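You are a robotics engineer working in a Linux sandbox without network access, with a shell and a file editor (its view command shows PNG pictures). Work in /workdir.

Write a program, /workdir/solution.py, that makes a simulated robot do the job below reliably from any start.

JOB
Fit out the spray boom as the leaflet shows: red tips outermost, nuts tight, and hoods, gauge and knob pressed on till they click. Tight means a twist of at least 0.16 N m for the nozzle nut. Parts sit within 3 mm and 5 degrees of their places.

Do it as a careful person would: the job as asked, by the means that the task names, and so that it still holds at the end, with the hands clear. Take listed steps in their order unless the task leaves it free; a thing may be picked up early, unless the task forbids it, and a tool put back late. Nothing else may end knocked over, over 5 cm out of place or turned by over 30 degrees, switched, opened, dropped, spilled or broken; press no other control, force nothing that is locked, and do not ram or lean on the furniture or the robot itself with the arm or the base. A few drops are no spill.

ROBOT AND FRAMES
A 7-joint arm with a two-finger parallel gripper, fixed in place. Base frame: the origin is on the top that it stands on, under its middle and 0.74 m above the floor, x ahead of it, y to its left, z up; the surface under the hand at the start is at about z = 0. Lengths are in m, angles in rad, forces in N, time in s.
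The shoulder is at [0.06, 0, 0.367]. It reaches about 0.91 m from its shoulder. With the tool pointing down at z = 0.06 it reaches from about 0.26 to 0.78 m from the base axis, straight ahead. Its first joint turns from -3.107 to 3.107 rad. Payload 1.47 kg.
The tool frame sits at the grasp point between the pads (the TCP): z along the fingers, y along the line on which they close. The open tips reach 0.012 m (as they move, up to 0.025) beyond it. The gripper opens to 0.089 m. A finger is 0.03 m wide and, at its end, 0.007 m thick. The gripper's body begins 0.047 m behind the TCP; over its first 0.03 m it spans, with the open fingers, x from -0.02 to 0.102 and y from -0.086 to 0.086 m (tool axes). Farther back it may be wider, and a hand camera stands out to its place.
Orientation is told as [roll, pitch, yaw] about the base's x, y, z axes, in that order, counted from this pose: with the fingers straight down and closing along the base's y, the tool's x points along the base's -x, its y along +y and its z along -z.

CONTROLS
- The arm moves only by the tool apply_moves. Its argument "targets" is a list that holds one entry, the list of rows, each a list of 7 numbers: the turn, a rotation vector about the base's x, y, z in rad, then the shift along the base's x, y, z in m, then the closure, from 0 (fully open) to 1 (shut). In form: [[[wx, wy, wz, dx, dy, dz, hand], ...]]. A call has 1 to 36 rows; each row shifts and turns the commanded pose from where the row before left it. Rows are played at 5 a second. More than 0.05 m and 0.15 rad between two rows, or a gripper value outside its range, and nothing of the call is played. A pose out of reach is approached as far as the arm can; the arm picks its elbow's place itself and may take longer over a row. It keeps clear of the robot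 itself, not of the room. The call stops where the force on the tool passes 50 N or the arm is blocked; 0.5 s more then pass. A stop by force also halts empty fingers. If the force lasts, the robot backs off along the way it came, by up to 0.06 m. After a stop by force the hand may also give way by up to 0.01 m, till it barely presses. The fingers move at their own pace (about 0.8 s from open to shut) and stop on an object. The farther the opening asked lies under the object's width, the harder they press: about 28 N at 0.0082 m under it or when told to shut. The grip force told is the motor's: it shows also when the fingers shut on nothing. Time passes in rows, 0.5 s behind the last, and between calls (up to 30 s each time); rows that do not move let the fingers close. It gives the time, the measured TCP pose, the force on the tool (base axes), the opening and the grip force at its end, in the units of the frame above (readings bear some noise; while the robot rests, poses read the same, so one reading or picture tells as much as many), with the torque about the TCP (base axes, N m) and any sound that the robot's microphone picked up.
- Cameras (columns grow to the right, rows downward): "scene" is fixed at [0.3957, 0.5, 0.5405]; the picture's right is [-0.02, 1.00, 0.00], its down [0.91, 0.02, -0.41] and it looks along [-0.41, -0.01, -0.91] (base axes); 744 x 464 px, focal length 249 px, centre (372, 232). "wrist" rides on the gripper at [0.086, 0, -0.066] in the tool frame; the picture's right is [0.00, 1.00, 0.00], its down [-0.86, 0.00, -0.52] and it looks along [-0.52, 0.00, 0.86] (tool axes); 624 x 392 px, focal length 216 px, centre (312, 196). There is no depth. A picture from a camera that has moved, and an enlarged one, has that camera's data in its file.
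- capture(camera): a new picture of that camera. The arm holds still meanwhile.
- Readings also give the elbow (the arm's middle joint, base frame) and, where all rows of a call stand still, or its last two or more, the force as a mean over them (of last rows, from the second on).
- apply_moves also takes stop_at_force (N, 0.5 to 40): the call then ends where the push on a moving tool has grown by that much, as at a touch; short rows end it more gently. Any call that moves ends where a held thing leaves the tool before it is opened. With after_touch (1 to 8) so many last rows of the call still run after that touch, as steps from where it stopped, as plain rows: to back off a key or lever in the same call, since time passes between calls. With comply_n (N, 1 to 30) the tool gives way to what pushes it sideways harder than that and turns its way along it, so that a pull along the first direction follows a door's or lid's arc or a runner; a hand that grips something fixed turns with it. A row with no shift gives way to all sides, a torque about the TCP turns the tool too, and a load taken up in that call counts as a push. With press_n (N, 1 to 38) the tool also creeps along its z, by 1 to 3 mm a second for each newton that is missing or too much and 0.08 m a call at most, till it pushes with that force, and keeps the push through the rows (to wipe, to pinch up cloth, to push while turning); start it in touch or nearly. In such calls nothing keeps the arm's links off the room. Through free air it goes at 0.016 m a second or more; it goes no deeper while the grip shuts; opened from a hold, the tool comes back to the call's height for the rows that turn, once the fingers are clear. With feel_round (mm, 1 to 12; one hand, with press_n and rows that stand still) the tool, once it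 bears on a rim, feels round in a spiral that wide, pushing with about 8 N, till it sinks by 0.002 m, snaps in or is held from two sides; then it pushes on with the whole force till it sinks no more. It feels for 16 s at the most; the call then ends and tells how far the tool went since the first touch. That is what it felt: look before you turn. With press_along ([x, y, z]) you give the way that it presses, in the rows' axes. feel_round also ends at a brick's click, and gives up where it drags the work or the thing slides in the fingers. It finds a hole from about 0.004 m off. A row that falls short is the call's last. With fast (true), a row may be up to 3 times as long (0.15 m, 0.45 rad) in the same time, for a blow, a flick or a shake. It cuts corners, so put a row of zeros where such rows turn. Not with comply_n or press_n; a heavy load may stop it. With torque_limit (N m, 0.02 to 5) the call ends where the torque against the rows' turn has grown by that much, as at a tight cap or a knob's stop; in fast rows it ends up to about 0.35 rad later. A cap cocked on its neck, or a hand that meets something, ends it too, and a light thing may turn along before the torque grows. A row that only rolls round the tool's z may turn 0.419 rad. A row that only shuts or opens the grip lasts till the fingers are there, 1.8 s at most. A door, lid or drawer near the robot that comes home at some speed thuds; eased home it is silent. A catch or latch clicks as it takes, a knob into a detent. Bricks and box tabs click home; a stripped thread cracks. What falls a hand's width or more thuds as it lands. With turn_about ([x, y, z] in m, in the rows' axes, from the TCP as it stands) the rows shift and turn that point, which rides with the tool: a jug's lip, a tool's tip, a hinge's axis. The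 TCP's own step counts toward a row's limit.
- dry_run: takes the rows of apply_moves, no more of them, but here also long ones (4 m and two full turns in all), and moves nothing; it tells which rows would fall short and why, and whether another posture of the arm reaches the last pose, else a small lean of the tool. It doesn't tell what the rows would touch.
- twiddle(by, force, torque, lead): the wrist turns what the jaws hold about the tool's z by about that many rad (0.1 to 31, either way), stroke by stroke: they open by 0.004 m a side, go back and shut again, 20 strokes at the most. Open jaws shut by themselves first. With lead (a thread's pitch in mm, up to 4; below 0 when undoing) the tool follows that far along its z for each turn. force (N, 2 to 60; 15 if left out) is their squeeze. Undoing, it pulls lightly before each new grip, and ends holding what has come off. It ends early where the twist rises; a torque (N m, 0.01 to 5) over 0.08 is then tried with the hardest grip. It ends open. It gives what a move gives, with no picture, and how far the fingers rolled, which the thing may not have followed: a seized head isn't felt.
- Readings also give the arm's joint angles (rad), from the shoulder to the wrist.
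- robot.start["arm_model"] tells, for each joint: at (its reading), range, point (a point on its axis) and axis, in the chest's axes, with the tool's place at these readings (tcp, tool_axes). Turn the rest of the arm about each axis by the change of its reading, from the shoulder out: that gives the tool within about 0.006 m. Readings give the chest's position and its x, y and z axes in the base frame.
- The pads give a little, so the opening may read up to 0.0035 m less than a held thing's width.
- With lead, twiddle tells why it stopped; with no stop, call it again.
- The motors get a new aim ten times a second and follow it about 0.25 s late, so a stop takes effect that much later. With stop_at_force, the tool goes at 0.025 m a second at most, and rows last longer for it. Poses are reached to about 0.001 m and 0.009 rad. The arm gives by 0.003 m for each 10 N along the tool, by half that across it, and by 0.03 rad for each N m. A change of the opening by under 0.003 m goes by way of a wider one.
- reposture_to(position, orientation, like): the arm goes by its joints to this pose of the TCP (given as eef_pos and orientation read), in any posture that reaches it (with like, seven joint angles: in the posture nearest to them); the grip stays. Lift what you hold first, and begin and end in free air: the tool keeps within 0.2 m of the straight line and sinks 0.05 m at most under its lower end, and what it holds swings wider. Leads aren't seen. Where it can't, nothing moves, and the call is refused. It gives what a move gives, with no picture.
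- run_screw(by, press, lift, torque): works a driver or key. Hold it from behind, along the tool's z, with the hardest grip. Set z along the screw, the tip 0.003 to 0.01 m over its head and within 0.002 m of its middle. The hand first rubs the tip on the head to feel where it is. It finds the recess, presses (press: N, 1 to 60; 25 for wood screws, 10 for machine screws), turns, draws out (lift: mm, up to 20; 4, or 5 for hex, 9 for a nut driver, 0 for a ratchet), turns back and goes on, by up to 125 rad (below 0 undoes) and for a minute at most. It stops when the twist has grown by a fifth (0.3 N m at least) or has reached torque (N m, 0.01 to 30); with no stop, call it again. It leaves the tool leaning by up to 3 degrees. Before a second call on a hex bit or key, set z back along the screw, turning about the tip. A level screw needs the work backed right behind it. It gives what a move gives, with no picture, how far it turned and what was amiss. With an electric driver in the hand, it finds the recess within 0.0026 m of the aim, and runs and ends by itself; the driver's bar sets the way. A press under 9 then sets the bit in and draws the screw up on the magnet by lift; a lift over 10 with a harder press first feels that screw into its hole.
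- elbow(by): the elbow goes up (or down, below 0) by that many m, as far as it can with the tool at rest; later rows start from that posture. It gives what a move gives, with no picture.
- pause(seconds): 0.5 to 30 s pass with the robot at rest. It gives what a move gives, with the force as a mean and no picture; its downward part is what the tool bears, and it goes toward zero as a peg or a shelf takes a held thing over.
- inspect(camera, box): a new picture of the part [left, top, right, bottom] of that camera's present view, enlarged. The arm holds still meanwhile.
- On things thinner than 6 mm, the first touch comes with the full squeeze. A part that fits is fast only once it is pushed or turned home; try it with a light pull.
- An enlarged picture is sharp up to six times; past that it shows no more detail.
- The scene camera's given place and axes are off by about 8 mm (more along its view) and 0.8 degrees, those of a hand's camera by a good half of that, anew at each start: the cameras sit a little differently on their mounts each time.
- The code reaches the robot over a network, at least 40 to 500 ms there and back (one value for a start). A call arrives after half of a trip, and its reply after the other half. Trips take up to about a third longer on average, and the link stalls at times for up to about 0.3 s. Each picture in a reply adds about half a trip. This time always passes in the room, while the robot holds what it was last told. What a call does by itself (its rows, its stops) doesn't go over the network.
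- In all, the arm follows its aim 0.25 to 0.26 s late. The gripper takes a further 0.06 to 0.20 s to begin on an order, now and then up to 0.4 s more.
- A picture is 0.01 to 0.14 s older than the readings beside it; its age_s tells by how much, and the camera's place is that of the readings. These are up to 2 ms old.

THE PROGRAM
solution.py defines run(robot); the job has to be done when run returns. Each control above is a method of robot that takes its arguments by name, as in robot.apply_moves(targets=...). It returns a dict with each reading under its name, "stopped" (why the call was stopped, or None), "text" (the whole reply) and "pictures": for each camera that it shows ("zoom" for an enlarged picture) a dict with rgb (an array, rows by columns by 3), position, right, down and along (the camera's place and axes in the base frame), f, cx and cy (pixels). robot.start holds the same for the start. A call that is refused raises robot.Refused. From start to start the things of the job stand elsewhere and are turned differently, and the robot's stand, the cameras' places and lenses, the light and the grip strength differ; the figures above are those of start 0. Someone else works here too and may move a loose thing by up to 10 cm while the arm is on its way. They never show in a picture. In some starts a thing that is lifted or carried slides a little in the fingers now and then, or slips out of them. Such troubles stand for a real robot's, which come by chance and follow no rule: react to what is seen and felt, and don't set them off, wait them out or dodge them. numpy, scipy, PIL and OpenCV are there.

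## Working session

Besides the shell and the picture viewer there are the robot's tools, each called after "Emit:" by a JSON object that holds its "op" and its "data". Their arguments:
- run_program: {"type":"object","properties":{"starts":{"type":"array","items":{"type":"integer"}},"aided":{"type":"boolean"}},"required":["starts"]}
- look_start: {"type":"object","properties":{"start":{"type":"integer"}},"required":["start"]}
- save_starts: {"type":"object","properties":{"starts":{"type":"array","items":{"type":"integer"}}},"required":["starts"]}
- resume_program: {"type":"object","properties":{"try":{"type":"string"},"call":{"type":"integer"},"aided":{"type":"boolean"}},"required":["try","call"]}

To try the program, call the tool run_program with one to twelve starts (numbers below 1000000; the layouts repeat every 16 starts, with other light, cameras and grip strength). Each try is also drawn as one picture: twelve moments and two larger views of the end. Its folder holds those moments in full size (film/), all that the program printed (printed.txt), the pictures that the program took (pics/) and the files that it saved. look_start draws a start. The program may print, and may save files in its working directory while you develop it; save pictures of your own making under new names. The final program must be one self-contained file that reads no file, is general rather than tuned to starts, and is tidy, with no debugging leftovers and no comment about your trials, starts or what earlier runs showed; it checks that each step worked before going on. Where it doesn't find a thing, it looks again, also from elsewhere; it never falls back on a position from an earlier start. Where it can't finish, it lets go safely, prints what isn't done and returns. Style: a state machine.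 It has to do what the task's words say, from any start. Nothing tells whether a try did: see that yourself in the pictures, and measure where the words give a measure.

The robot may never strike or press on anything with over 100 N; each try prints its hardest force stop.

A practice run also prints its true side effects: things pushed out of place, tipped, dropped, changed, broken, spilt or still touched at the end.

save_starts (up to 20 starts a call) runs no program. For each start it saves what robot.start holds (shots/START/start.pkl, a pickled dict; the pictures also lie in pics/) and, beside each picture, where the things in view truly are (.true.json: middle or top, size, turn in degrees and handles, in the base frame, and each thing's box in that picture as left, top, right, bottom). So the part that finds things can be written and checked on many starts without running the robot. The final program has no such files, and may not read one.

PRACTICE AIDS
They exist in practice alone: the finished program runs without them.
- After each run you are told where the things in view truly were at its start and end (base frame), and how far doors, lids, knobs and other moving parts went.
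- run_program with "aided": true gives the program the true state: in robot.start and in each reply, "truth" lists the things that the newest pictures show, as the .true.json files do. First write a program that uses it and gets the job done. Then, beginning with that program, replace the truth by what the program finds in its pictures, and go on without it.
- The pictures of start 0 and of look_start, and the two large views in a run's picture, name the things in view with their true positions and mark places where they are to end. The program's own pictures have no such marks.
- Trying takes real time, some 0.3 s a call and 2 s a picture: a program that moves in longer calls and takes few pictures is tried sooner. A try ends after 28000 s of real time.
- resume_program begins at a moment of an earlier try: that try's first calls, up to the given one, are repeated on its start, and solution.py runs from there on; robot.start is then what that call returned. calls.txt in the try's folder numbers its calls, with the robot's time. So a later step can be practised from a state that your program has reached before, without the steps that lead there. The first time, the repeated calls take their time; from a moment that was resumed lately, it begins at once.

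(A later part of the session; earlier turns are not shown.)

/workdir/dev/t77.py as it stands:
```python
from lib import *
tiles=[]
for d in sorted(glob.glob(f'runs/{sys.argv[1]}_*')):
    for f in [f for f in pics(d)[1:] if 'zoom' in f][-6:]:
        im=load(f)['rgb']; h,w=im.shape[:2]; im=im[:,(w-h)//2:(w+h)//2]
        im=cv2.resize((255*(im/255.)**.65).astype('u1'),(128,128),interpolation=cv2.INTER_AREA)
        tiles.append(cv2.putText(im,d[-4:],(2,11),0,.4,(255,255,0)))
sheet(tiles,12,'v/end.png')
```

View /workdir/v/end.png

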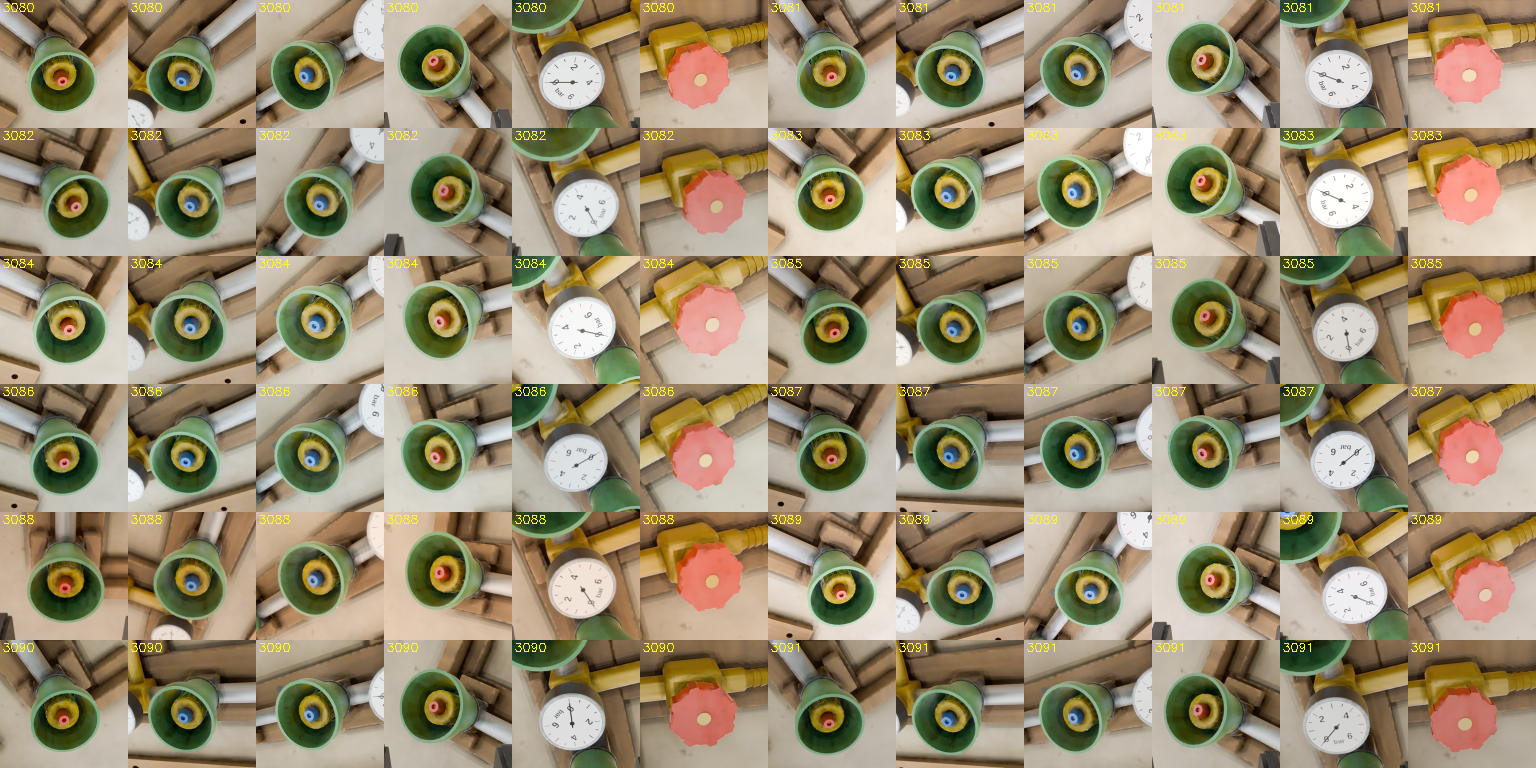

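Emit:
{"op": "run_program", "data": {"starts": [3092,3093,3094,3095,3096,3097,3098,3099,3100,3101,3102,3103]}}

```text
start 3092: the program ran to its end; ended at 1532 s after 764 calls; force stops 0; side effects: none; picture: runs/069_start3092/film.png
truly, at the start (base frame, m): gauze strainer middle [0.556, -0.284, 0.013], turned -29.0 degrees; red spray tip middle [0.069, -0.491, 0.01], turned -62.0 degrees; gauze strainer middle [0.629, -0.306, 0.013], turned 144.0 degrees; gauze strainer middle [0.346, -0.231, 0.013], turned 65.0 degrees; blue spray tip middle [-0.226, -0.336, 0.01], turned -129.0 degrees; gauze strainer middle [0.385, -0.162, 0.018], turned -138.0 degrees; red spray tip middle [0.274, -0.119, 0.007], turned -2.0 degrees; nozzle nut middle [0.77, -0.18, 0.011], turned 40.0 degrees; drift hood middle [0.456, 0.022, 0.025], turned -140.0 degrees; nozzle nut middle [0.625, -0.361, 0.011], turned -87.0 degrees; drift hood middle [0.667, -0.163, 0.025], turned -37.0 degrees; nozzle nut middle [0.095, -0.222, 0.011], turned 52.0 degrees; drift hood middle [-0.005, -0.195, 0.025], turned -81.0 degrees; nozzle nut middle [-0.192, -0.409, 0.011], turned 83.0 degrees; drift hood middle [-0.07, -0.308, 0.025], turned -75.0 degrees; pressure gauge middle [0.385, -0.086, 0.018], turned -117.0 degrees
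truly, at the end (base frame, m): blue spray tip middle [0.349, -0.28, 0.077], turned 83.0 degrees; blue spray tip middle [0.209, -0.28, 0.077], turned -63.0 degrees; red spray tip middle [0.069, -0.28, 0.077], turned 59.0 degrees; nozzle nut middle [0.35, -0.279, 0.068], turned 55.0 degrees; drift hood middle [0.49, -0.279, 0.068], turned -176.0 degrees; nozzle nut middle [0.49, -0.279, 0.068], turned -178.0 degrees; drift hood middle [0.35, -0.279, 0.068], turned -67.0 degrees; nozzle nut middle [0.07, -0.28, 0.069], turned 25.0 degrees; drift hood middle [0.07, -0.28, 0.068], turned -63.0 degrees; nozzle nut middle [0.21, -0.28, 0.069], turned 141.0 degrees; drift hood middle [0.21, -0.28, 0.068], turned -24.0 degrees; pressure gauge middle [0.28, -0.28, 0.064], turned -139.0 degrees; tap knob middle [0.28, -0.36, 0.065], turned 161.0 degrees; boom pipe middle [0.28, -0.342, 0.041], turned -180.0 degrees; leaflet middle [0.344, -0.566, 0.133], turned -173.0 degrees
The boom is fitted out.

start 3093: the program ran to its end; ended at 1421 s after 802 calls; force stops 0; side effects: none; picture: runs/069_start3093/film.png
truly, at the start (base frame, m): gauze strainer middle [0.557, 0.158, 0.013], turned 88.0 degrees; red spray tip middle [0.335, -0.024, 0.007], turned 69.0 degrees; gauze strainer middle [0.668, 0.292, 0.013], turned 101.0 degrees; blue spray tip middle [0.508, 0.186, 0.01], turned -122.0 degrees; gauze strainer middle [0.322, 0.197, 0.013], turned -176.0 degrees; blue spray tip middle [0.207, -0.166, 0.01], turned -53.0 degrees; gauze strainer middle [0.648, 0.123, 0.013], turned 170.0 degrees; red spray tip middle [0.19, -0.251, 0.01], turned -46.0 degrees; nozzle nut middle [0.797, 0.17, 0.011], turned 162.0 degrees; drift hood middle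 [0.454, 0.303, 0.025], turned -18.0 degrees; nozzle nut middle [0.547, 0.219, 0.011], turned 131.0 degrees; drift hood middle [0.658, 0.208, 0.025], turned -75.0 degrees; nozzle nut middle [0.126, -0.19, 0.011], turned -179.0 degrees; drift hood middle [0.095, -0.416, 0.025], turned 79.0 degrees; nozzle nut middle [0.352, -0.469, 0.011], turned 167.0 degrees; drift hood middle [0.19, -0.384, 0.025], turned -55.0 degrees
truly, at the end (base frame, m): red spray tip middle [0.247, -0.219, 0.077], turned 131.0 degrees; blue spray tip middle [0.445, -0.021, 0.077], turned -151.0 degrees; blue spray tip middle [0.346, -0.12, 0.077], turned -50.0 degrees; nozzle nut middle [0.445, -0.021, 0.069], turned 123.0 degrees; drift hood middle [0.445, -0.021, 0.068], turned -58.0 degrees; nozzle nut middle [0.544, 0.078, 0.069], turned 98.0 degrees; drift hood middle [0.544, 0.078, 0.068], turned -88.0 degrees; nozzle nut middle [0.247, -0.219, 0.069], turned -151.0 degrees; drift hood middle [0.346, -0.12, 0.068], turned 142.0 degrees; nozzle nut middle [0.346, -0.12, 0.069], turned -75.0 degrees; drift hood middle [0.247, -0.219, 0.068], turned -34.0 degrees; pressure gauge middle [0.396, -0.071, 0.064], turned -18.0 degrees; tap knob middle [0.452, -0.127, 0.065], turned 103.0 degrees; boom pipe middle [0.44, -0.115, 0.041], turned -135.0 degrees; leaflet middle [0.561, -0.285, 0.133], turned -136.0 degrees
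The boom is fitted out.

start 3094: the program ran to its end; ended at 1474 s after 814 calls; force stops 0; side effects: none; picture: runs/069_start3094/film.png
truly, at the start (base frame, m): gauze strainer middle [0.594, 0.248, 0.013], turned -33.0 degrees; red spray tip middle [0.375, -0.024, 0.01], turned -54.0 degrees; gauze strainer middle [0.294, 0.194, 0.013], turned 58.0 degrees; blue spray tip middle [0.405, 0.005, 0.01], turned -168.0 degrees; gauze strainer middle [0.457, 0.073, 0.013], turned 1.0 degrees; blue spray tip middle [0.123, -0.373, 0.01], turned 142.0 degrees; gauze strainer middle [0.481, 0.238, 0.013], turned 97.0 degrees; nozzle nut middle [0.786, 0.015, 0.011], turned 27.0 degrees; drift hood middle [0.514, 0.157, 0.025], turned 90.0 degrees; nozzle nut middle [0.799, 0.137, 0.011], turned 156.0 degrees; drift hood middle [0.638, 0.121, 0.025], turned 158.0 degrees; nozzle nut middle [0.122, -0.29, 0.011], turned 143.0 degrees; drift hood middle [0.199, -0.364, 0.025], turned 139.0 degrees; nozzle nut middle [0.012, -0.344, 0.011], turned -32.0 degrees; drift hood middle [0.365, -0.482, 0.025], turned 18.0 degrees; pressure gauge middle [0.346, 0.155, 0.018], turned 81.0 degrees
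truly, at the end (base frame, m): blue spray tip middle [0.409, -0.056, 0.077], turned -131.0 degrees; blue spray tip middle [0.31, -0.155, 0.077], turned 157.0 degrees; red spray tip middle [0.211, -0.254, 0.077], turned 30.0 degrees; nozzle nut middle [0.409, -0.056, 0.068], turned 33.0 degrees; drift hood middle [0.409, -0.056, 0.068], turned 129.0 degrees; nozzle nut middle [0.31, -0.155, 0.069], turned -136.0 degrees; drift hood middle [0.31, -0.155, 0.068], turned -167.0 degrees; nozzle nut middle [0.211, -0.254, 0.069], turned 15.0 degrees; drift hood middle [0.211, -0.254, 0.068], turned 94.0 degrees; pressure gauge middle [0.36, -0.106, 0.064], turned 63.0 degrees; tap knob middle [0.416, -0.162, 0.065], turned -14.0 degrees; boom pipe middle [0.404, -0.15, 0.041], turned -135.0 degrees; leaflet middle [0.592, -0.323, 0.133], turned -129.0 degrees
The boom is fitted out.

start 3095: the program ran to its end; ended at 1384 s after 821 calls; force stops 0; side effects: none; picture: runs/069_start3095/film.png
truly, at the start (base frame, m): gauze strainer middle [0.694, -0.317, 0.013], turned -177.0 degrees; red spray tip middle [0.107, -0.365, 0.01], turned 79.0 degrees; gauze strainer middle [0.475, -0.224, 0.013], turned 179.0 degrees; blue spray tip middle [0.525, -0.061, 0.01], turned -149.0 degrees; gauze strainer middle [0.651, -0.246, 0.013], turned 2.0 degrees; blue spray tip middle [0.166, -0.233, 0.01], turned 178.0 degrees; gauze strainer middle [0.589, -0.037, 0.013], turned 121.0 degrees; red spray tip middle [0.273, -0.229, 0.01], turned -60.0 degrees; nozzle nut middle [0.78, -0.129, 0.011], turned 21.0 degrees; drift hood middle [0.653, -0.174, 0.025], turned 148.0 degrees; nozzle nut middle [0.331, -0.216, 0.011], turned -161.0 degrees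; drift hood middle [0.682, -0.396, 0.025], turned -47.0 degrees; nozzle nut middle [0.091, -0.263, 0.011], turned -139.0 degrees; drift hood middle [0.018, -0.412, 0.025], turned -33.0 degrees; nozzle nut middle [-0.058, -0.182, 0.011], turned 12.0 degrees; drift hood middle [0.009, -0.32, 0.025], turned -108.0 degrees
truly, at the end (base frame, m): blue spray tip middle [0.45, -0.28, 0.077], turned -176.0 degrees; blue spray tip middle [0.31, -0.28, 0.077], turned -136.0 degrees; red spray tip middle [0.17, -0.279, 0.077], turned -43.0 degrees; nozzle nut middle [0.59, -0.28, 0.068], turned 169.0 degrees; drift hood middle [0.45, -0.28, 0.068], turned 130.0 degrees; nozzle nut middle [0.45, -0.28, 0.069], turned 86.0 degrees; drift hood middle [0.59, -0.28, 0.068], turned 178.0 degrees; nozzle nut middle [0.31, -0.28, 0.068], turned -104.0 degrees; drift hood middle [0.31, -0.28, 0.068], turned 12.0 degrees; nozzle nut middle [0.17, -0.279, 0.068], turned -25.0 degrees; drift hood middle [0.17, -0.279, 0.068], turned -76.0 degrees; pressure gauge middle [0.38, -0.28, 0.064], turned -49.0 degrees; tap knob middle [0.38, -0.36, 0.065], turned 116.0 degrees; boom pipe middle [0.38, -0.342, 0.041], turned 180.0 degrees; leaflet middle [0.284, -0.592, 0.133], turned -175.0 degrees
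The boom is fitted out.

start 3096: the program ran to its end; ended at 1955 s after 964 calls; force stops 0; side effects: none; picture: runs/069_start3096/film.png
truly, at the start (base frame, m): gauze strainer middle [0.274, 0.669, 0.013], turned -81.0 degrees; red spray tip middle [0.214, 0.386, 0.01], turned 156.0 degrees; gauze strainer middle [0.066, 0.654, 0.013], turned -170.0 degrees; blue spray tip middle [0.206, 0.432, 0.01], turned 120.0 degrees; gauze strainer middle [0.353, 0.548, 0.013], turned -132.0 degrees; blue spray tip middle [0.182, -0.02, 0.01], turned 73.0 degrees; gauze strainer middle [0.232, 0.496, 0.013], turned -7.0 degrees; red spray tip middle [0.06, 0.328, 0.01], turned -173.0 degrees; nozzle nut middle [0.235, 0.571, 0.011], turned 24.0 degrees; drift hood middle [0.468, 0.696, 0.025], turned 152.0 degrees; nozzle nut middle [0.199, 0.659, 0.011], turned -170.0 degrees; drift hood middle [0.357, 0.649, 0.025], turned -67.0 degrees; nozzle nut middle [0.182, -0.211, 0.011], turned -103.0 degrees; drift hood middle [0.391, -0.147, 0.025], turned -146.0 degrees; nozzle nut middle [0.235, -0.062, 0.011], turned 3.0 degrees; drift hood middle [0.289, -0.142, 0.025], turned 69.0 degrees
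truly, at the end (base frame, m): red spray tip middle [0.28, 0.489, 0.077], turned 129.0 degrees; blue spray tip middle [0.28, 0.349, 0.077], turned 175.0 degrees; blue spray tip middle [0.28, 0.209, 0.077], turned 131.0 degrees; red spray tip middle [0.28, 0.069, 0.077], turned 138.0 degrees; nozzle nut middle [0.28, 0.349, 0.069], turned 18.0 degrees; drift hood middle [0.28, 0.349, 0.068], turned 151.0 degrees; nozzle nut middle [0.28, 0.489, 0.069], turned 159.0 degrees; drift hood middle [0.28, 0.489, 0.068], turned -66.0 degrees; nozzle nut middle [0.28, 0.069, 0.069], turned -26.0 degrees; drift hood middle [0.28, 0.209, 0.068], turned -79.0 degrees; nozzle nut middle [0.28, 0.209, 0.069], turned 43.0 degrees; drift hood middle [0.28, 0.069, 0.068], turned 122.0 degrees; pressure gauge middle [0.28, 0.279, 0.064], turned -70.0 degrees; tap knob middle [0.36, 0.279, 0.065], turned 159.0 degrees; boom pipe middle [0.343, 0.279, 0.041], turned -90.0 degrees; leaflet middle [0.578, 0.397, 0.133], turned -89.0 degrees
carry: the part has slipped out of the fingers
The boom is fitted out.

start 3097: the program ran to its end; ended at 1536 s after 852 calls; force stops 0; side effects: none; picture: runs/069_start3097/film.png
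truly, at the start (base frame, m): gauze strainer middle [0.42, 0.471, 0.013], turned 169.0 degrees; red spray tip middle [0.46, 0.199, 0.01], turned -53.0 degrees; gauze strainer middle [0.422, 0.359, 0.013], turned -154.0 degrees; blue spray tip middle [0.475, 0.396, 0.01], turned -6.0 degrees; gauze strainer middle [0.539, 0.414, 0.013], turned -80.0 degrees; blue spray tip middle [0.195, -0.248, 0.01], turned -178.0 degrees; gauze strainer middle [0.366, 0.292, 0.013], turned -104.0 degrees; red spray tip middle [0.15, -0.067, 0.01], turned -12.0 degrees; nozzle nut middle [0.548, 0.297, 0.011], turned 47.0 degrees; drift hood middle [0.774, 0.312, 0.025], turned 13.0 degrees; nozzle nut middle [0.379, 0.149, 0.011], turned 13.0 degrees; drift hood middle [0.737, 0.208, 0.025], turned -150.0 degrees; nozzle nut middle [0.095, -0.307, 0.011], turned 31.0 degrees; drift hood middle [0.4, -0.299, 0.025], turned -103.0 degrees; nozzle nut middle [0.274, -0.289, 0.011], turned 98.0 degrees; drift hood middle [0.059, -0.236, 0.025], turned -51.0 degrees
truly, at the end (base frame, m): blue spray tip middle [0.445, 0.12, 0.077], turned -32.0 degrees; blue spray tip middle [0.346, 0.021, 0.077], turned -113.0 degrees; red spray tip middle [0.247, -0.078, 0.077], turned -53.0 degrees; drift hood middle [0.544, 0.219, 0.068], turned 13.0 degrees; nozzle nut middle [0.445, 0.12, 0.068], turned 62.0 degrees; drift hood middle [0.445, 0.12, 0.068], turned -149.0 degrees; nozzle nut middle [0.346, 0.021, 0.069], turned 122.0 degrees; drift hood middle [0.247, -0.078, 0.068], turned 11.0 degrees; nozzle nut middle [0.247, -0.078, 0.068], turned 40.0 degrees; drift hood middle [0.346, 0.021, 0.068], turned 44.0 degrees; pressure gauge middle [0.395, 0.071, 0.064], turned -129.0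 degrees; tap knob middle [0.452, 0.014, 0.065], turned -124.0 degrees; boom pipe middle [0.44, 0.026, 0.041], turned -135.0 degrees; leaflet middle [0.6, -0.116, 0.133], turned -137.0 degrees
The boom is fitted out.

start 3098: the program ran to its end; ended at 1512 s after 830 calls; force stops 0; side effects: none; picture: runs/069_start3098/film.png
truly, at the start (base frame, m): gauze strainer middle [0.323, 0.682, 0.013], turned -33.0 degrees; red spray tip middle [0.099, 0.249, 0.01], turned -66.0 degrees; gauze strainer middle [0.454, 0.563, 0.013], turned -17.0 degrees; blue spray tip middle [0.284, 0.034, 0.01], turned 134.0 degrees; gauze strainer middle [0.271, 0.499, 0.013], turned -22.0 degrees; blue spray tip middle [0.272, -0.036, 0.01], turned 6.0 degrees; gauze strainer middle [0.241, 0.324, 0.013], turned -19.0 degrees; red spray tip middle [0.136, 0.261, 0.01], turned 137.0 degrees; nozzle nut middle [0.155, 0.522, 0.011], turned 106.0 degrees; drift hood middle [0.396, 0.564, 0.025], turned -1.0 degrees; nozzle nut middle [0.389, 0.485, 0.011], turned -12.0 degrees; drift hood middle [0.039, 0.481, 0.025], turned -5.0 degrees; nozzle nut middle [0.212, -0.267, 0.011], turned 158.0 degrees; drift hood middle [0.337, -0.126, 0.025], turned 23.0 degrees; nozzle nut middle [0.52, -0.132, 0.011], turned -174.0 degrees; drift hood middle [0.379, -0.229, 0.025], turned -62.0 degrees
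truly, at the end (base frame, m): red spray tip middle [0.331, -0.03, 0.077], turned -155.0 degrees; blue spray tip middle [0.33, 0.109, 0.077], turned 157.0 degrees; blue spray tip middle [0.33, 0.25, 0.077], turned 50.0 degrees; red spray tip middle [0.33, 0.389, 0.077], turned 116.0 degrees; nozzle nut middle [0.33, 0.25, 0.069], turned 50.0 degrees; drift hood middle [0.33, 0.39, 0.068], turned -7.0 degrees; nozzle nut middle [0.33, 0.39, 0.068], turned -121.0 degrees; drift hood middle [0.33, 0.25, 0.068], turned -56.0 degrees; nozzle nut middle [0.331, -0.03, 0.068], turned 125.0 degrees; drift hood middle [0.33, 0.11, 0.068], turned 97.0 degrees; nozzle nut middle [0.33, 0.11, 0.068], turned 137.0 degrees; drift hood middle [0.331, -0.03, 0.068], turned -32.0 degrees; pressure gauge middle [0.33, 0.18, 0.064], turned 53.0 degrees; tap knob middle [0.41, 0.18, 0.065], turned -122.0 degrees; boom pipe middle [0.393, 0.18, 0.041], turned -90.0 degrees; leaflet middle [0.607, 0.174, 0.133], turned -89.0 degrees
The boom is fitted out.

start 3099: the program ran to its end; ended at 1455 s after 844 calls; force stops 0; side effects: none; picture: runs/069_start3099/film.png
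truly, at the start (base frame, m): gauze strainer middle [0.168, 0.617, 0.013], turned -173.0 degrees; red spray tip middle [0.274, 0.24, 0.007], turned -98.0 degrees; gauze strainer middle [0.268, 0.092, 0.013], turned -84.0 degrees; blue spray tip middle [0.154, 0.31, 0.01], turned -52.0 degrees; gauze strainer middle [0.127, 0.449, 0.013], turned 137.0 degrees; blue spray tip middle [0.465, -0.062, 0.01], turned 148.0 degrees; gauze strainer middle [0.268, 0.561, 0.013], turned 173.0 degrees; red spray tip middle [0.173, -0.195, 0.01], turned -6.0 degrees; nozzle nut middle [0.109, 0.586, 0.011], turned -59.0 degrees; drift hood middle [0.415, 0.604, 0.025], turned 45.0 degrees; nozzle nut middle [0.349, 0.526, 0.011], turned -115.0 degrees; drift hood middle [0.255, 0.316, 0.025], turned -162.0 degrees; nozzle nut middle [0.253, 0.173, 0.011], turned -39.0 degrees; drift hood middle [0.506, -0.197, 0.025], turned 166.0 degrees; nozzle nut middle [0.56, -0.104, 0.011], turned -18.0 degrees; drift hood middle [0.22, -0.122, 0.025], turned 24.0 degrees
truly, at the end (base frame, m): red spray tip middle [0.331, 0.44, 0.077], turned 59.0 degrees; blue spray tip middle [0.33, 0.3, 0.077], turned -72.0 degrees; blue spray tip middle [0.33, 0.16, 0.077], turned -170.0 degrees; red spray tip middle [0.329, 0.02, 0.077], turned 58.0 degrees; nozzle nut middle [0.33, 0.3, 0.069], turned -107.0 degrees; drift hood middle [0.331, 0.44, 0.068], turned 44.0 degrees; nozzle nut middle [0.331, 0.44, 0.068], turned 137.0 degrees; drift hood middle [0.33, 0.3, 0.068], turned -152.0 degrees; nozzle nut middle [0.33, 0.16, 0.069], turned -168.0 degrees; drift hood middle [0.329, 0.02, 0.068], turned -166.0 degrees; nozzle nut middle [0.329, 0.02, 0.069], turned -3.0 degrees; drift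 hood middle [0.33, 0.16, 0.068], turned 86.0 degrees; pressure gauge middle [0.33, 0.23, 0.064], turned -93.0 degrees; tap knob middle [0.41, 0.23, 0.065], turned 171.0 degrees; boom pipe middle [0.393, 0.23, 0.041], turned -90.0 degrees; leaflet middle [0.618, 0.233, 0.133], turned -94.0 degrees
pick: the part is not between the fingers
The boom is fitted out.

start 3100: the program ran to its end; ended at 1418 s after 835 calls; force stops 0; side effects: none; picture: runs/069_start3100/film.png
truly, at the start (base frame, m): gauze strainer middle [0.3, -0.082, 0.013], turned 0.0 degrees; red spray tip middle [0.326, 0.092, 0.01], turned -39.0 degrees; gauze strainer middle [0.586, 0.075, 0.013], turned 178.0 degrees; blue spray tip middle [0.451, 0.064, 0.01], turned -10.0 degrees; gauze strainer middle [0.208, -0.149, 0.013], turned 87.0 degrees; blue spray tip middle [0.396, 0.004, 0.01], turned 173.0 degrees; gauze strainer middle [0.53, 0.108, 0.013], turned -142.0 degrees; red spray tip middle [0.124, -0.359, 0.01], turned -151.0 degrees; nozzle nut middle [0.527, 0.168, 0.011], turned 21.0 degrees; drift hood middle [0.294, 0.183, 0.025], turned 5.0 degrees; nozzle nut middle [0.544, 0.338, 0.011], turned 27.0 degrees; drift hood middle [0.656, 0.336, 0.025], turned 102.0 degrees; nozzle nut middle [0.146, -0.32, 0.011], turned 59.0 degrees; drift hood middle [0.347, -0.441, 0.025], turned -131.0 degrees; nozzle nut middle [-0.008, -0.306, 0.011], turned -173.0 degrees; drift hood middle [0.177, -0.524, 0.025], turned -63.0 degrees
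truly, at the end (base frame, m): blue spray tip middle [0.311, -0.155, 0.077], turned 3.0 degrees; blue spray tip middle [0.41, -0.057, 0.077], turned -151.0 degrees; red spray tip middle [0.212, -0.254, 0.077], turned -119.0 degrees; nozzle nut middle [0.41, -0.056, 0.069], turned -5.0 degrees; drift hood middle [0.41, -0.056, 0.068], turned -51.0 degrees; drift hood middle [0.509, 0.043, 0.068], turned 79.0 degrees; nozzle nut middle [0.311, -0.155, 0.068], turned 83.0 degrees; drift hood middle [0.311, -0.155, 0.068], turned -106.0 degrees; nozzle nut middle [0.212, -0.254, 0.069], turned -145.0 degrees; drift hood middle [0.212, -0.254, 0.068], turned -44.0 degrees; pressure gauge middle [0.361, -0.106, 0.064], turned 32.0 degrees; tap knob middle [0.417, -0.162, 0.065], turned -105.0 degrees; boom pipe middle [0.405, -0.15, 0.041], turned -135.0 degrees; leaflet middle [0.609, -0.274, 0.133], turned -125.0 degrees
The boom is fitted out.

start 3101: the program ran to its end; ended at 1439 s after 869 calls; force stops 0; side effects: none; picture: runs/069_start3101/film.png
truly, at the start (base frame, m): gauze strainer middle [0.285, 0.382, 0.013], turned -14.0 degrees; red spray tip middle [0.158, 0.253, 0.01], turned -178.0 degrees; gauze strainer middle [0.419, 0.499, 0.013], turned -94.0 degrees; blue spray tip middle [0.281, 0.285, 0.01], turned -30.0 degrees; gauze strainer middle [0.076, 0.555, 0.013], turned -49.0 degrees; blue spray tip middle [0.262, -0.282, 0.01], turned -26.0 degrees; gauze strainer middle [0.28, 0.242, 0.013], turned -109.0 degrees; red spray tip middle [0.247, 0.142, 0.01], turned -123.0 degrees; nozzle nut middle [0.432, 0.637, 0.011], turned 24.0 degrees; drift hood middle [0.149, 0.516, 0.025], turned -176.0 degrees;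 nozzle nut middle [0.248, 0.458, 0.011], turned -67.0 degrees; drift hood middle [0.212, 0.734, 0.025], turned 35.0 degrees; nozzle nut middle [0.581, -0.125, 0.011], turned 26.0 degrees; drift hood middle [0.446, -0.136, 0.025], turned 11.0 degrees; nozzle nut middle [0.352, -0.089, 0.011], turned -10.0 degrees; drift hood middle [0.221, -0.119, 0.025], turned 103.0 degrees
truly, at the end (base frame, m): blue spray tip middle [0.33, 0.3, 0.077], turned 16.0 degrees; blue spray tip middle [0.33, 0.16, 0.077], turned 60.0 degrees; red spray tip middle [0.329, 0.02, 0.077], turned -123.0 degrees; drift hood middle [0.33, 0.3, 0.068], turned 154.0 degrees; nozzle nut middle [0.33, 0.3, 0.069], turned -41.0 degrees; drift hood middle [0.331, 0.44, 0.068], turned 15.0 degrees; nozzle nut middle [0.33, 0.16, 0.068], turned -27.0 degrees; drift hood middle [0.33, 0.02, 0.068], turned 34.0 degrees; nozzle nut middle [0.33, 0.02, 0.069], turned 16.0 degrees; drift hood middle [0.33, 0.16, 0.068], turned 168.0 degrees; pressure gauge middle [0.33, 0.23, 0.064], turned 40.0 degrees; tap knob middle [0.41, 0.23, 0.065], turned -103.0 degrees; boom pipe middle [0.393, 0.23, 0.041], turned -90.0 degrees; leaflet middle [0.63, 0.329, 0.133], turned -80.0 degrees
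pick: the part is not between the fingers
The boom is fitted out.

start 3102: the program ran to its end; ended at 1542 s after 804 calls; force stops 0; side effects: none; picture: runs/069_start3102/film.png
truly, at the start (base frame, m): gauze strainer middle [0.738, 0.21, 0.013], turned 57.0 degrees; red spray tip middle [0.364, 0.162, 0.01], turned 154.0 degrees; gauze strainer middle [0.195, -0.03, 0.013], turned 178.0 degrees; blue spray tip middle [0.229, 0.026, 0.01], turned -33.0 degrees; gauze strainer middle [0.578, 0.071, 0.013], turned -42.0 degrees; blue spray tip middle [0.36, -0.035, 0.01], turned 68.0 degrees; gauze strainer middle [0.348, 0.292, 0.013], turned 127.0 degrees; red spray tip middle [0.014, -0.215, 0.01], turned -118.0 degrees; nozzle nut middle [0.418, 0.188, 0.011], turned -117.0 degrees; drift hood middle [0.656, 0.126, 0.025], turned -3.0 degrees; nozzle nut middle [0.392, 0.248, 0.011], turned -102.0 degrees; drift hood middle [0.616, 0.256, 0.025], turned 31.0 degrees; nozzle nut middle [0.074, -0.277, 0.011], turned 158.0 degrees; drift hood middle [0.163, -0.319, 0.025], turned 124.0 degrees; nozzle nut middle [0.303, -0.457, 0.011], turned 69.0 degrees; drift hood middle [0.066, -0.417, 0.025], turned 45.0 degrees
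truly, at the end (base frame, m): blue spray tip middle [0.311, -0.156, 0.077], turned -72.0 degrees; blue spray tip middle [0.41, -0.057, 0.077], turned 106.0 degrees; red spray tip middle [0.213, -0.255, 0.077], turned -73.0 degrees; nozzle nut middle [0.509, 0.042, 0.068], turned 164.0 degrees; drift hood middle [0.509, 0.042, 0.068], turned -11.0 degrees; nozzle nut middle [0.41, -0.057, 0.069], turned -144.0 degrees; drift hood middle [0.41, -0.057, 0.068], turned 4.0 degrees; nozzle nut middle [0.212, -0.255, 0.068], turned 95.0 degrees; drift hood middle [0.311, -0.156, 0.068], turned -146.0 degrees; nozzle nut middle [0.311, -0.156, 0.069], turned -165.0 degrees; drift hood middle [0.212, -0.255, 0.068], turned 77.0 degrees; pressure gauge middle [0.361, -0.106, 0.064], turned 33.0 degrees; tap knob middle [0.417, -0.163, 0.065], turned -81.0 degrees; boom pipe middle [0.405, -0.151, 0.041], turned -135.0 degrees; leaflet middle [0.552, -0.354, 0.133], turned -133.0 degrees
pick: the part has slipped out of the fingers
The boom is fitted out.

start 3103: the program ran to its end; ended at 1422 s after 846 calls; force stops 0; side effects: none; picture: runs/069_start3103/film.png
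truly, at the start (base frame, m): gauze strainer middle [0.454, 0.218, 0.013], turned -25.0 degrees; red spray tip middle [0.17, -0.044, 0.01], turned -49.0 degrees; gauze strainer middle [0.76, 0.065, 0.013], turned -130.0 degrees; blue spray tip middle [0.156, -0.181, 0.01], turned 43.0 degrees; gauze strainer middle [0.789, 0.121, 0.013], turned -138.0 degrees; blue spray tip middle [0.128, -0.285, 0.01], turned 54.0 degrees; gauze strainer middle [0.433, 0.035, 0.013], turned -118.0 degrees; red spray tip middle [0.269, -0.087, 0.01], turned 165.0 degrees; nozzle nut middle [0.767, 0.331, 0.011], turned 121.0 degrees; drift hood middle [0.499, 0.281, 0.025], turned 82.0 degrees; nozzle nut middle [0.486, 0.095, 0.011], turned 85.0 degrees; drift hood middle [0.626, 0.242, 0.025], turned -69.0 degrees; nozzle nut middle [0.322, -0.342, 0.011], turned -44.0 degrees; drift hood middle [0.395, -0.391, 0.025], turned 71.0 degrees; nozzle nut middle [0.222, -0.26, 0.011], turned 16.0 degrees; drift hood middle [0.161, -0.435, 0.025], turned -123.0 degrees
truly, at the end (base frame, m): blue spray tip middle [0.48, 0.014, 0.077], turned 107.0 degrees; blue spray tip middle [0.381, -0.085, 0.077], turned 117.0 degrees; red spray tip middle [0.282, -0.184, 0.077], turned 158.0 degrees; drift hood middle [0.579, 0.113, 0.068], turned 64.0 degrees; nozzle nut middle [0.48, 0.014, 0.069], turned 141.0 degrees; drift hood middle [0.48, 0.014, 0.068], turned -92.0 degrees; nozzle nut middle [0.381, -0.085, 0.069], turned -3.0 degrees; drift hood middle [0.282, -0.184, 0.068], turned 79.0 degrees; nozzle nut middle [0.282, -0.184, 0.069], turned 72.0 degrees; drift hood middle [0.381, -0.085, 0.068], turned -59.0 degrees; pressure gauge middle [0.431, -0.035, 0.064], turned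 96.0 degrees; tap knob middle [0.487, -0.092, 0.065], turned 164.0 degrees; boom pipe middle [0.475, -0.08, 0.041], turned -135.0 degrees; leaflet middle [0.651, -0.212, 0.133], turned -130.0 degrees
The boom is fitted out.
```

```bash
cd /workdir && cmp solution.py dev/clean_v12.py && echo same; wc -l solution.py; export OMP_NUM_THREADS=1; python dev/t77.py 069; ls -la v/end.png; grep -n -i -E "debug|truth|open\(|pickle|imwrite|\.save\(" solution.py
```

```text
same
2070 solution.py
-rw-r--r-- 1 agent agent 1993457 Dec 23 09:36 v/end.png
```

View /workdir/v/end.png

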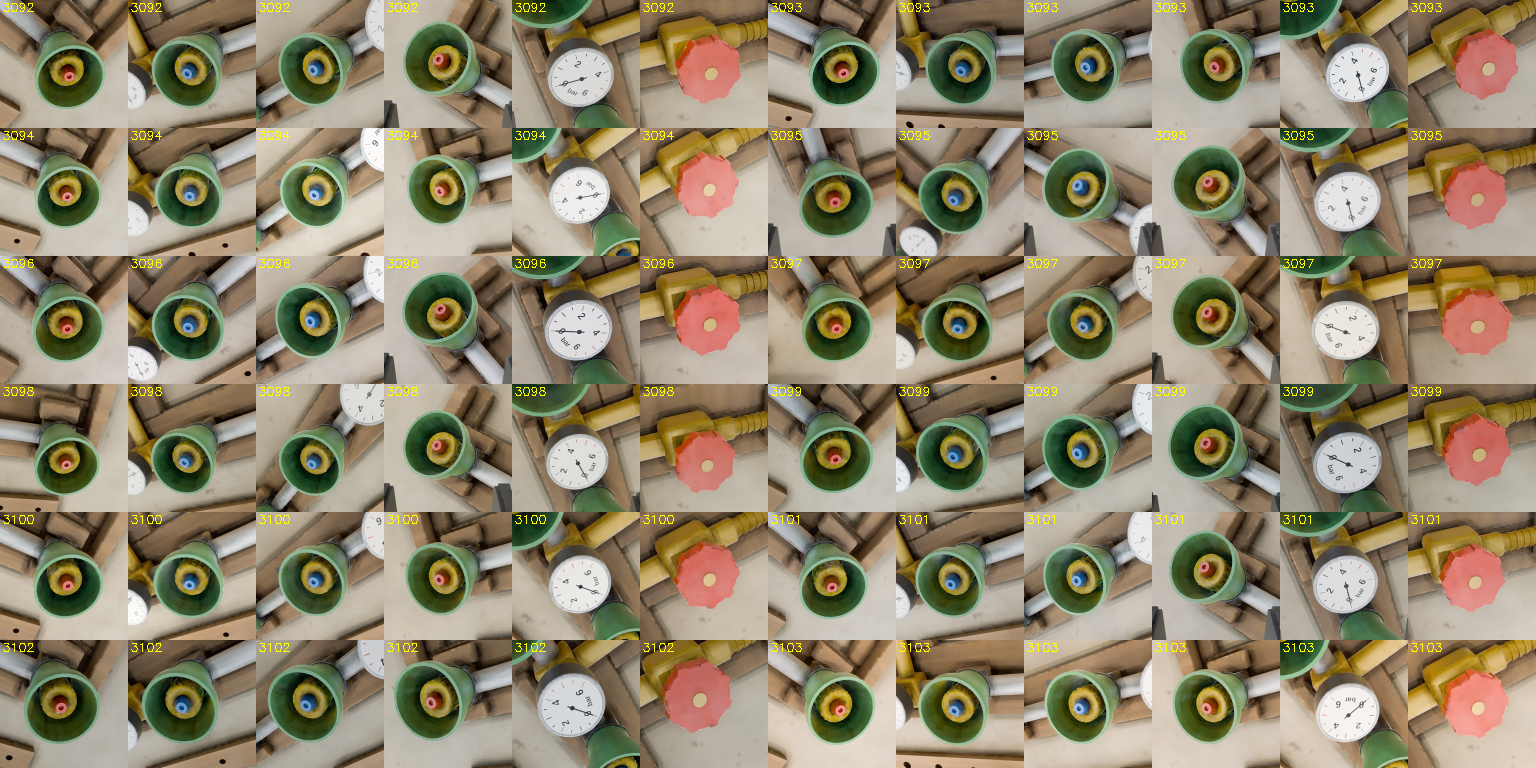

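```bash
cd /workdir && python -m py_compile solution.py && echo compiles; sed -n 1,60p solution.py; grep -n -i -E "#.*(start [0-9]|trial|earlier run|seen in)" solution.py
```

```text
compiles
"""Fit out the spray boom: strainers, tips, nuts, hoods, gauge and knob, in the leaflet's order.

The hand camera is calibrated on the holes of the parts rack, the bench is surveyed, and each part
then runs through a state machine: choose, examine, pick, carry, fit, check.
"""
from dataclasses import dataclass, field, replace
from functools import cache, partial
from heapq import heappop, heappush
from itertools import compress, islice, product

import cv2
import numpy as np
from scipy.optimize import least_squares
from scipy.spatial.transform import Rotation as Rot

MM = 0.001
UP = np.array([0.0, 0.0, 1.0])
TOOL_DOWN = np.diag([-1.0, 1.0, -1.0])


# ---------------------------------------------------------------- geometry

def unit(v):
    return v / np.linalg.norm(v, axis=-1, keepdims=True)


def wrap(angle):
    return (angle + np.pi) % (2 * np.pi) - np.pi


def level(bearing):
    return np.array([np.cos(bearing), np.sin(bearing), 0.0])


def turn(axis, angle):
    return Rot.from_rotvec(np.asarray(axis, float) * angle).as_matrix()


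def angle_between(a, b):
    return np.arccos(np.clip(a @ b, -1, 1))


def across(axis):
    """Two unit vectors square to the axis and to each other; the first is level."""
    first = np.cross(UP, axis)
    first = unit(first) if np.linalg.norm(first) > 1e-6 else np.array([1.0, 0.0, 0.0])
    return first, np.cross(axis, first)


def tool_axes(orientation):
    return Rot.from_euler("xyz", orientation).as_matrix() @ TOOL_DOWN


def orientation_of(axes):
    """Roll, pitch and yaw for a tool's axes."""
    R = axes @ TOOL_DOWN
    yaw = np.arctan2(R[1, 0], R[0, 0])
    R = turn(UP, -yaw) @ R
    return [float(np.arctan2(-R[1, 2], R[1, 1])), float(np.arctan2(-R[2, 0], R[0, 0])), float(yaw)]
```

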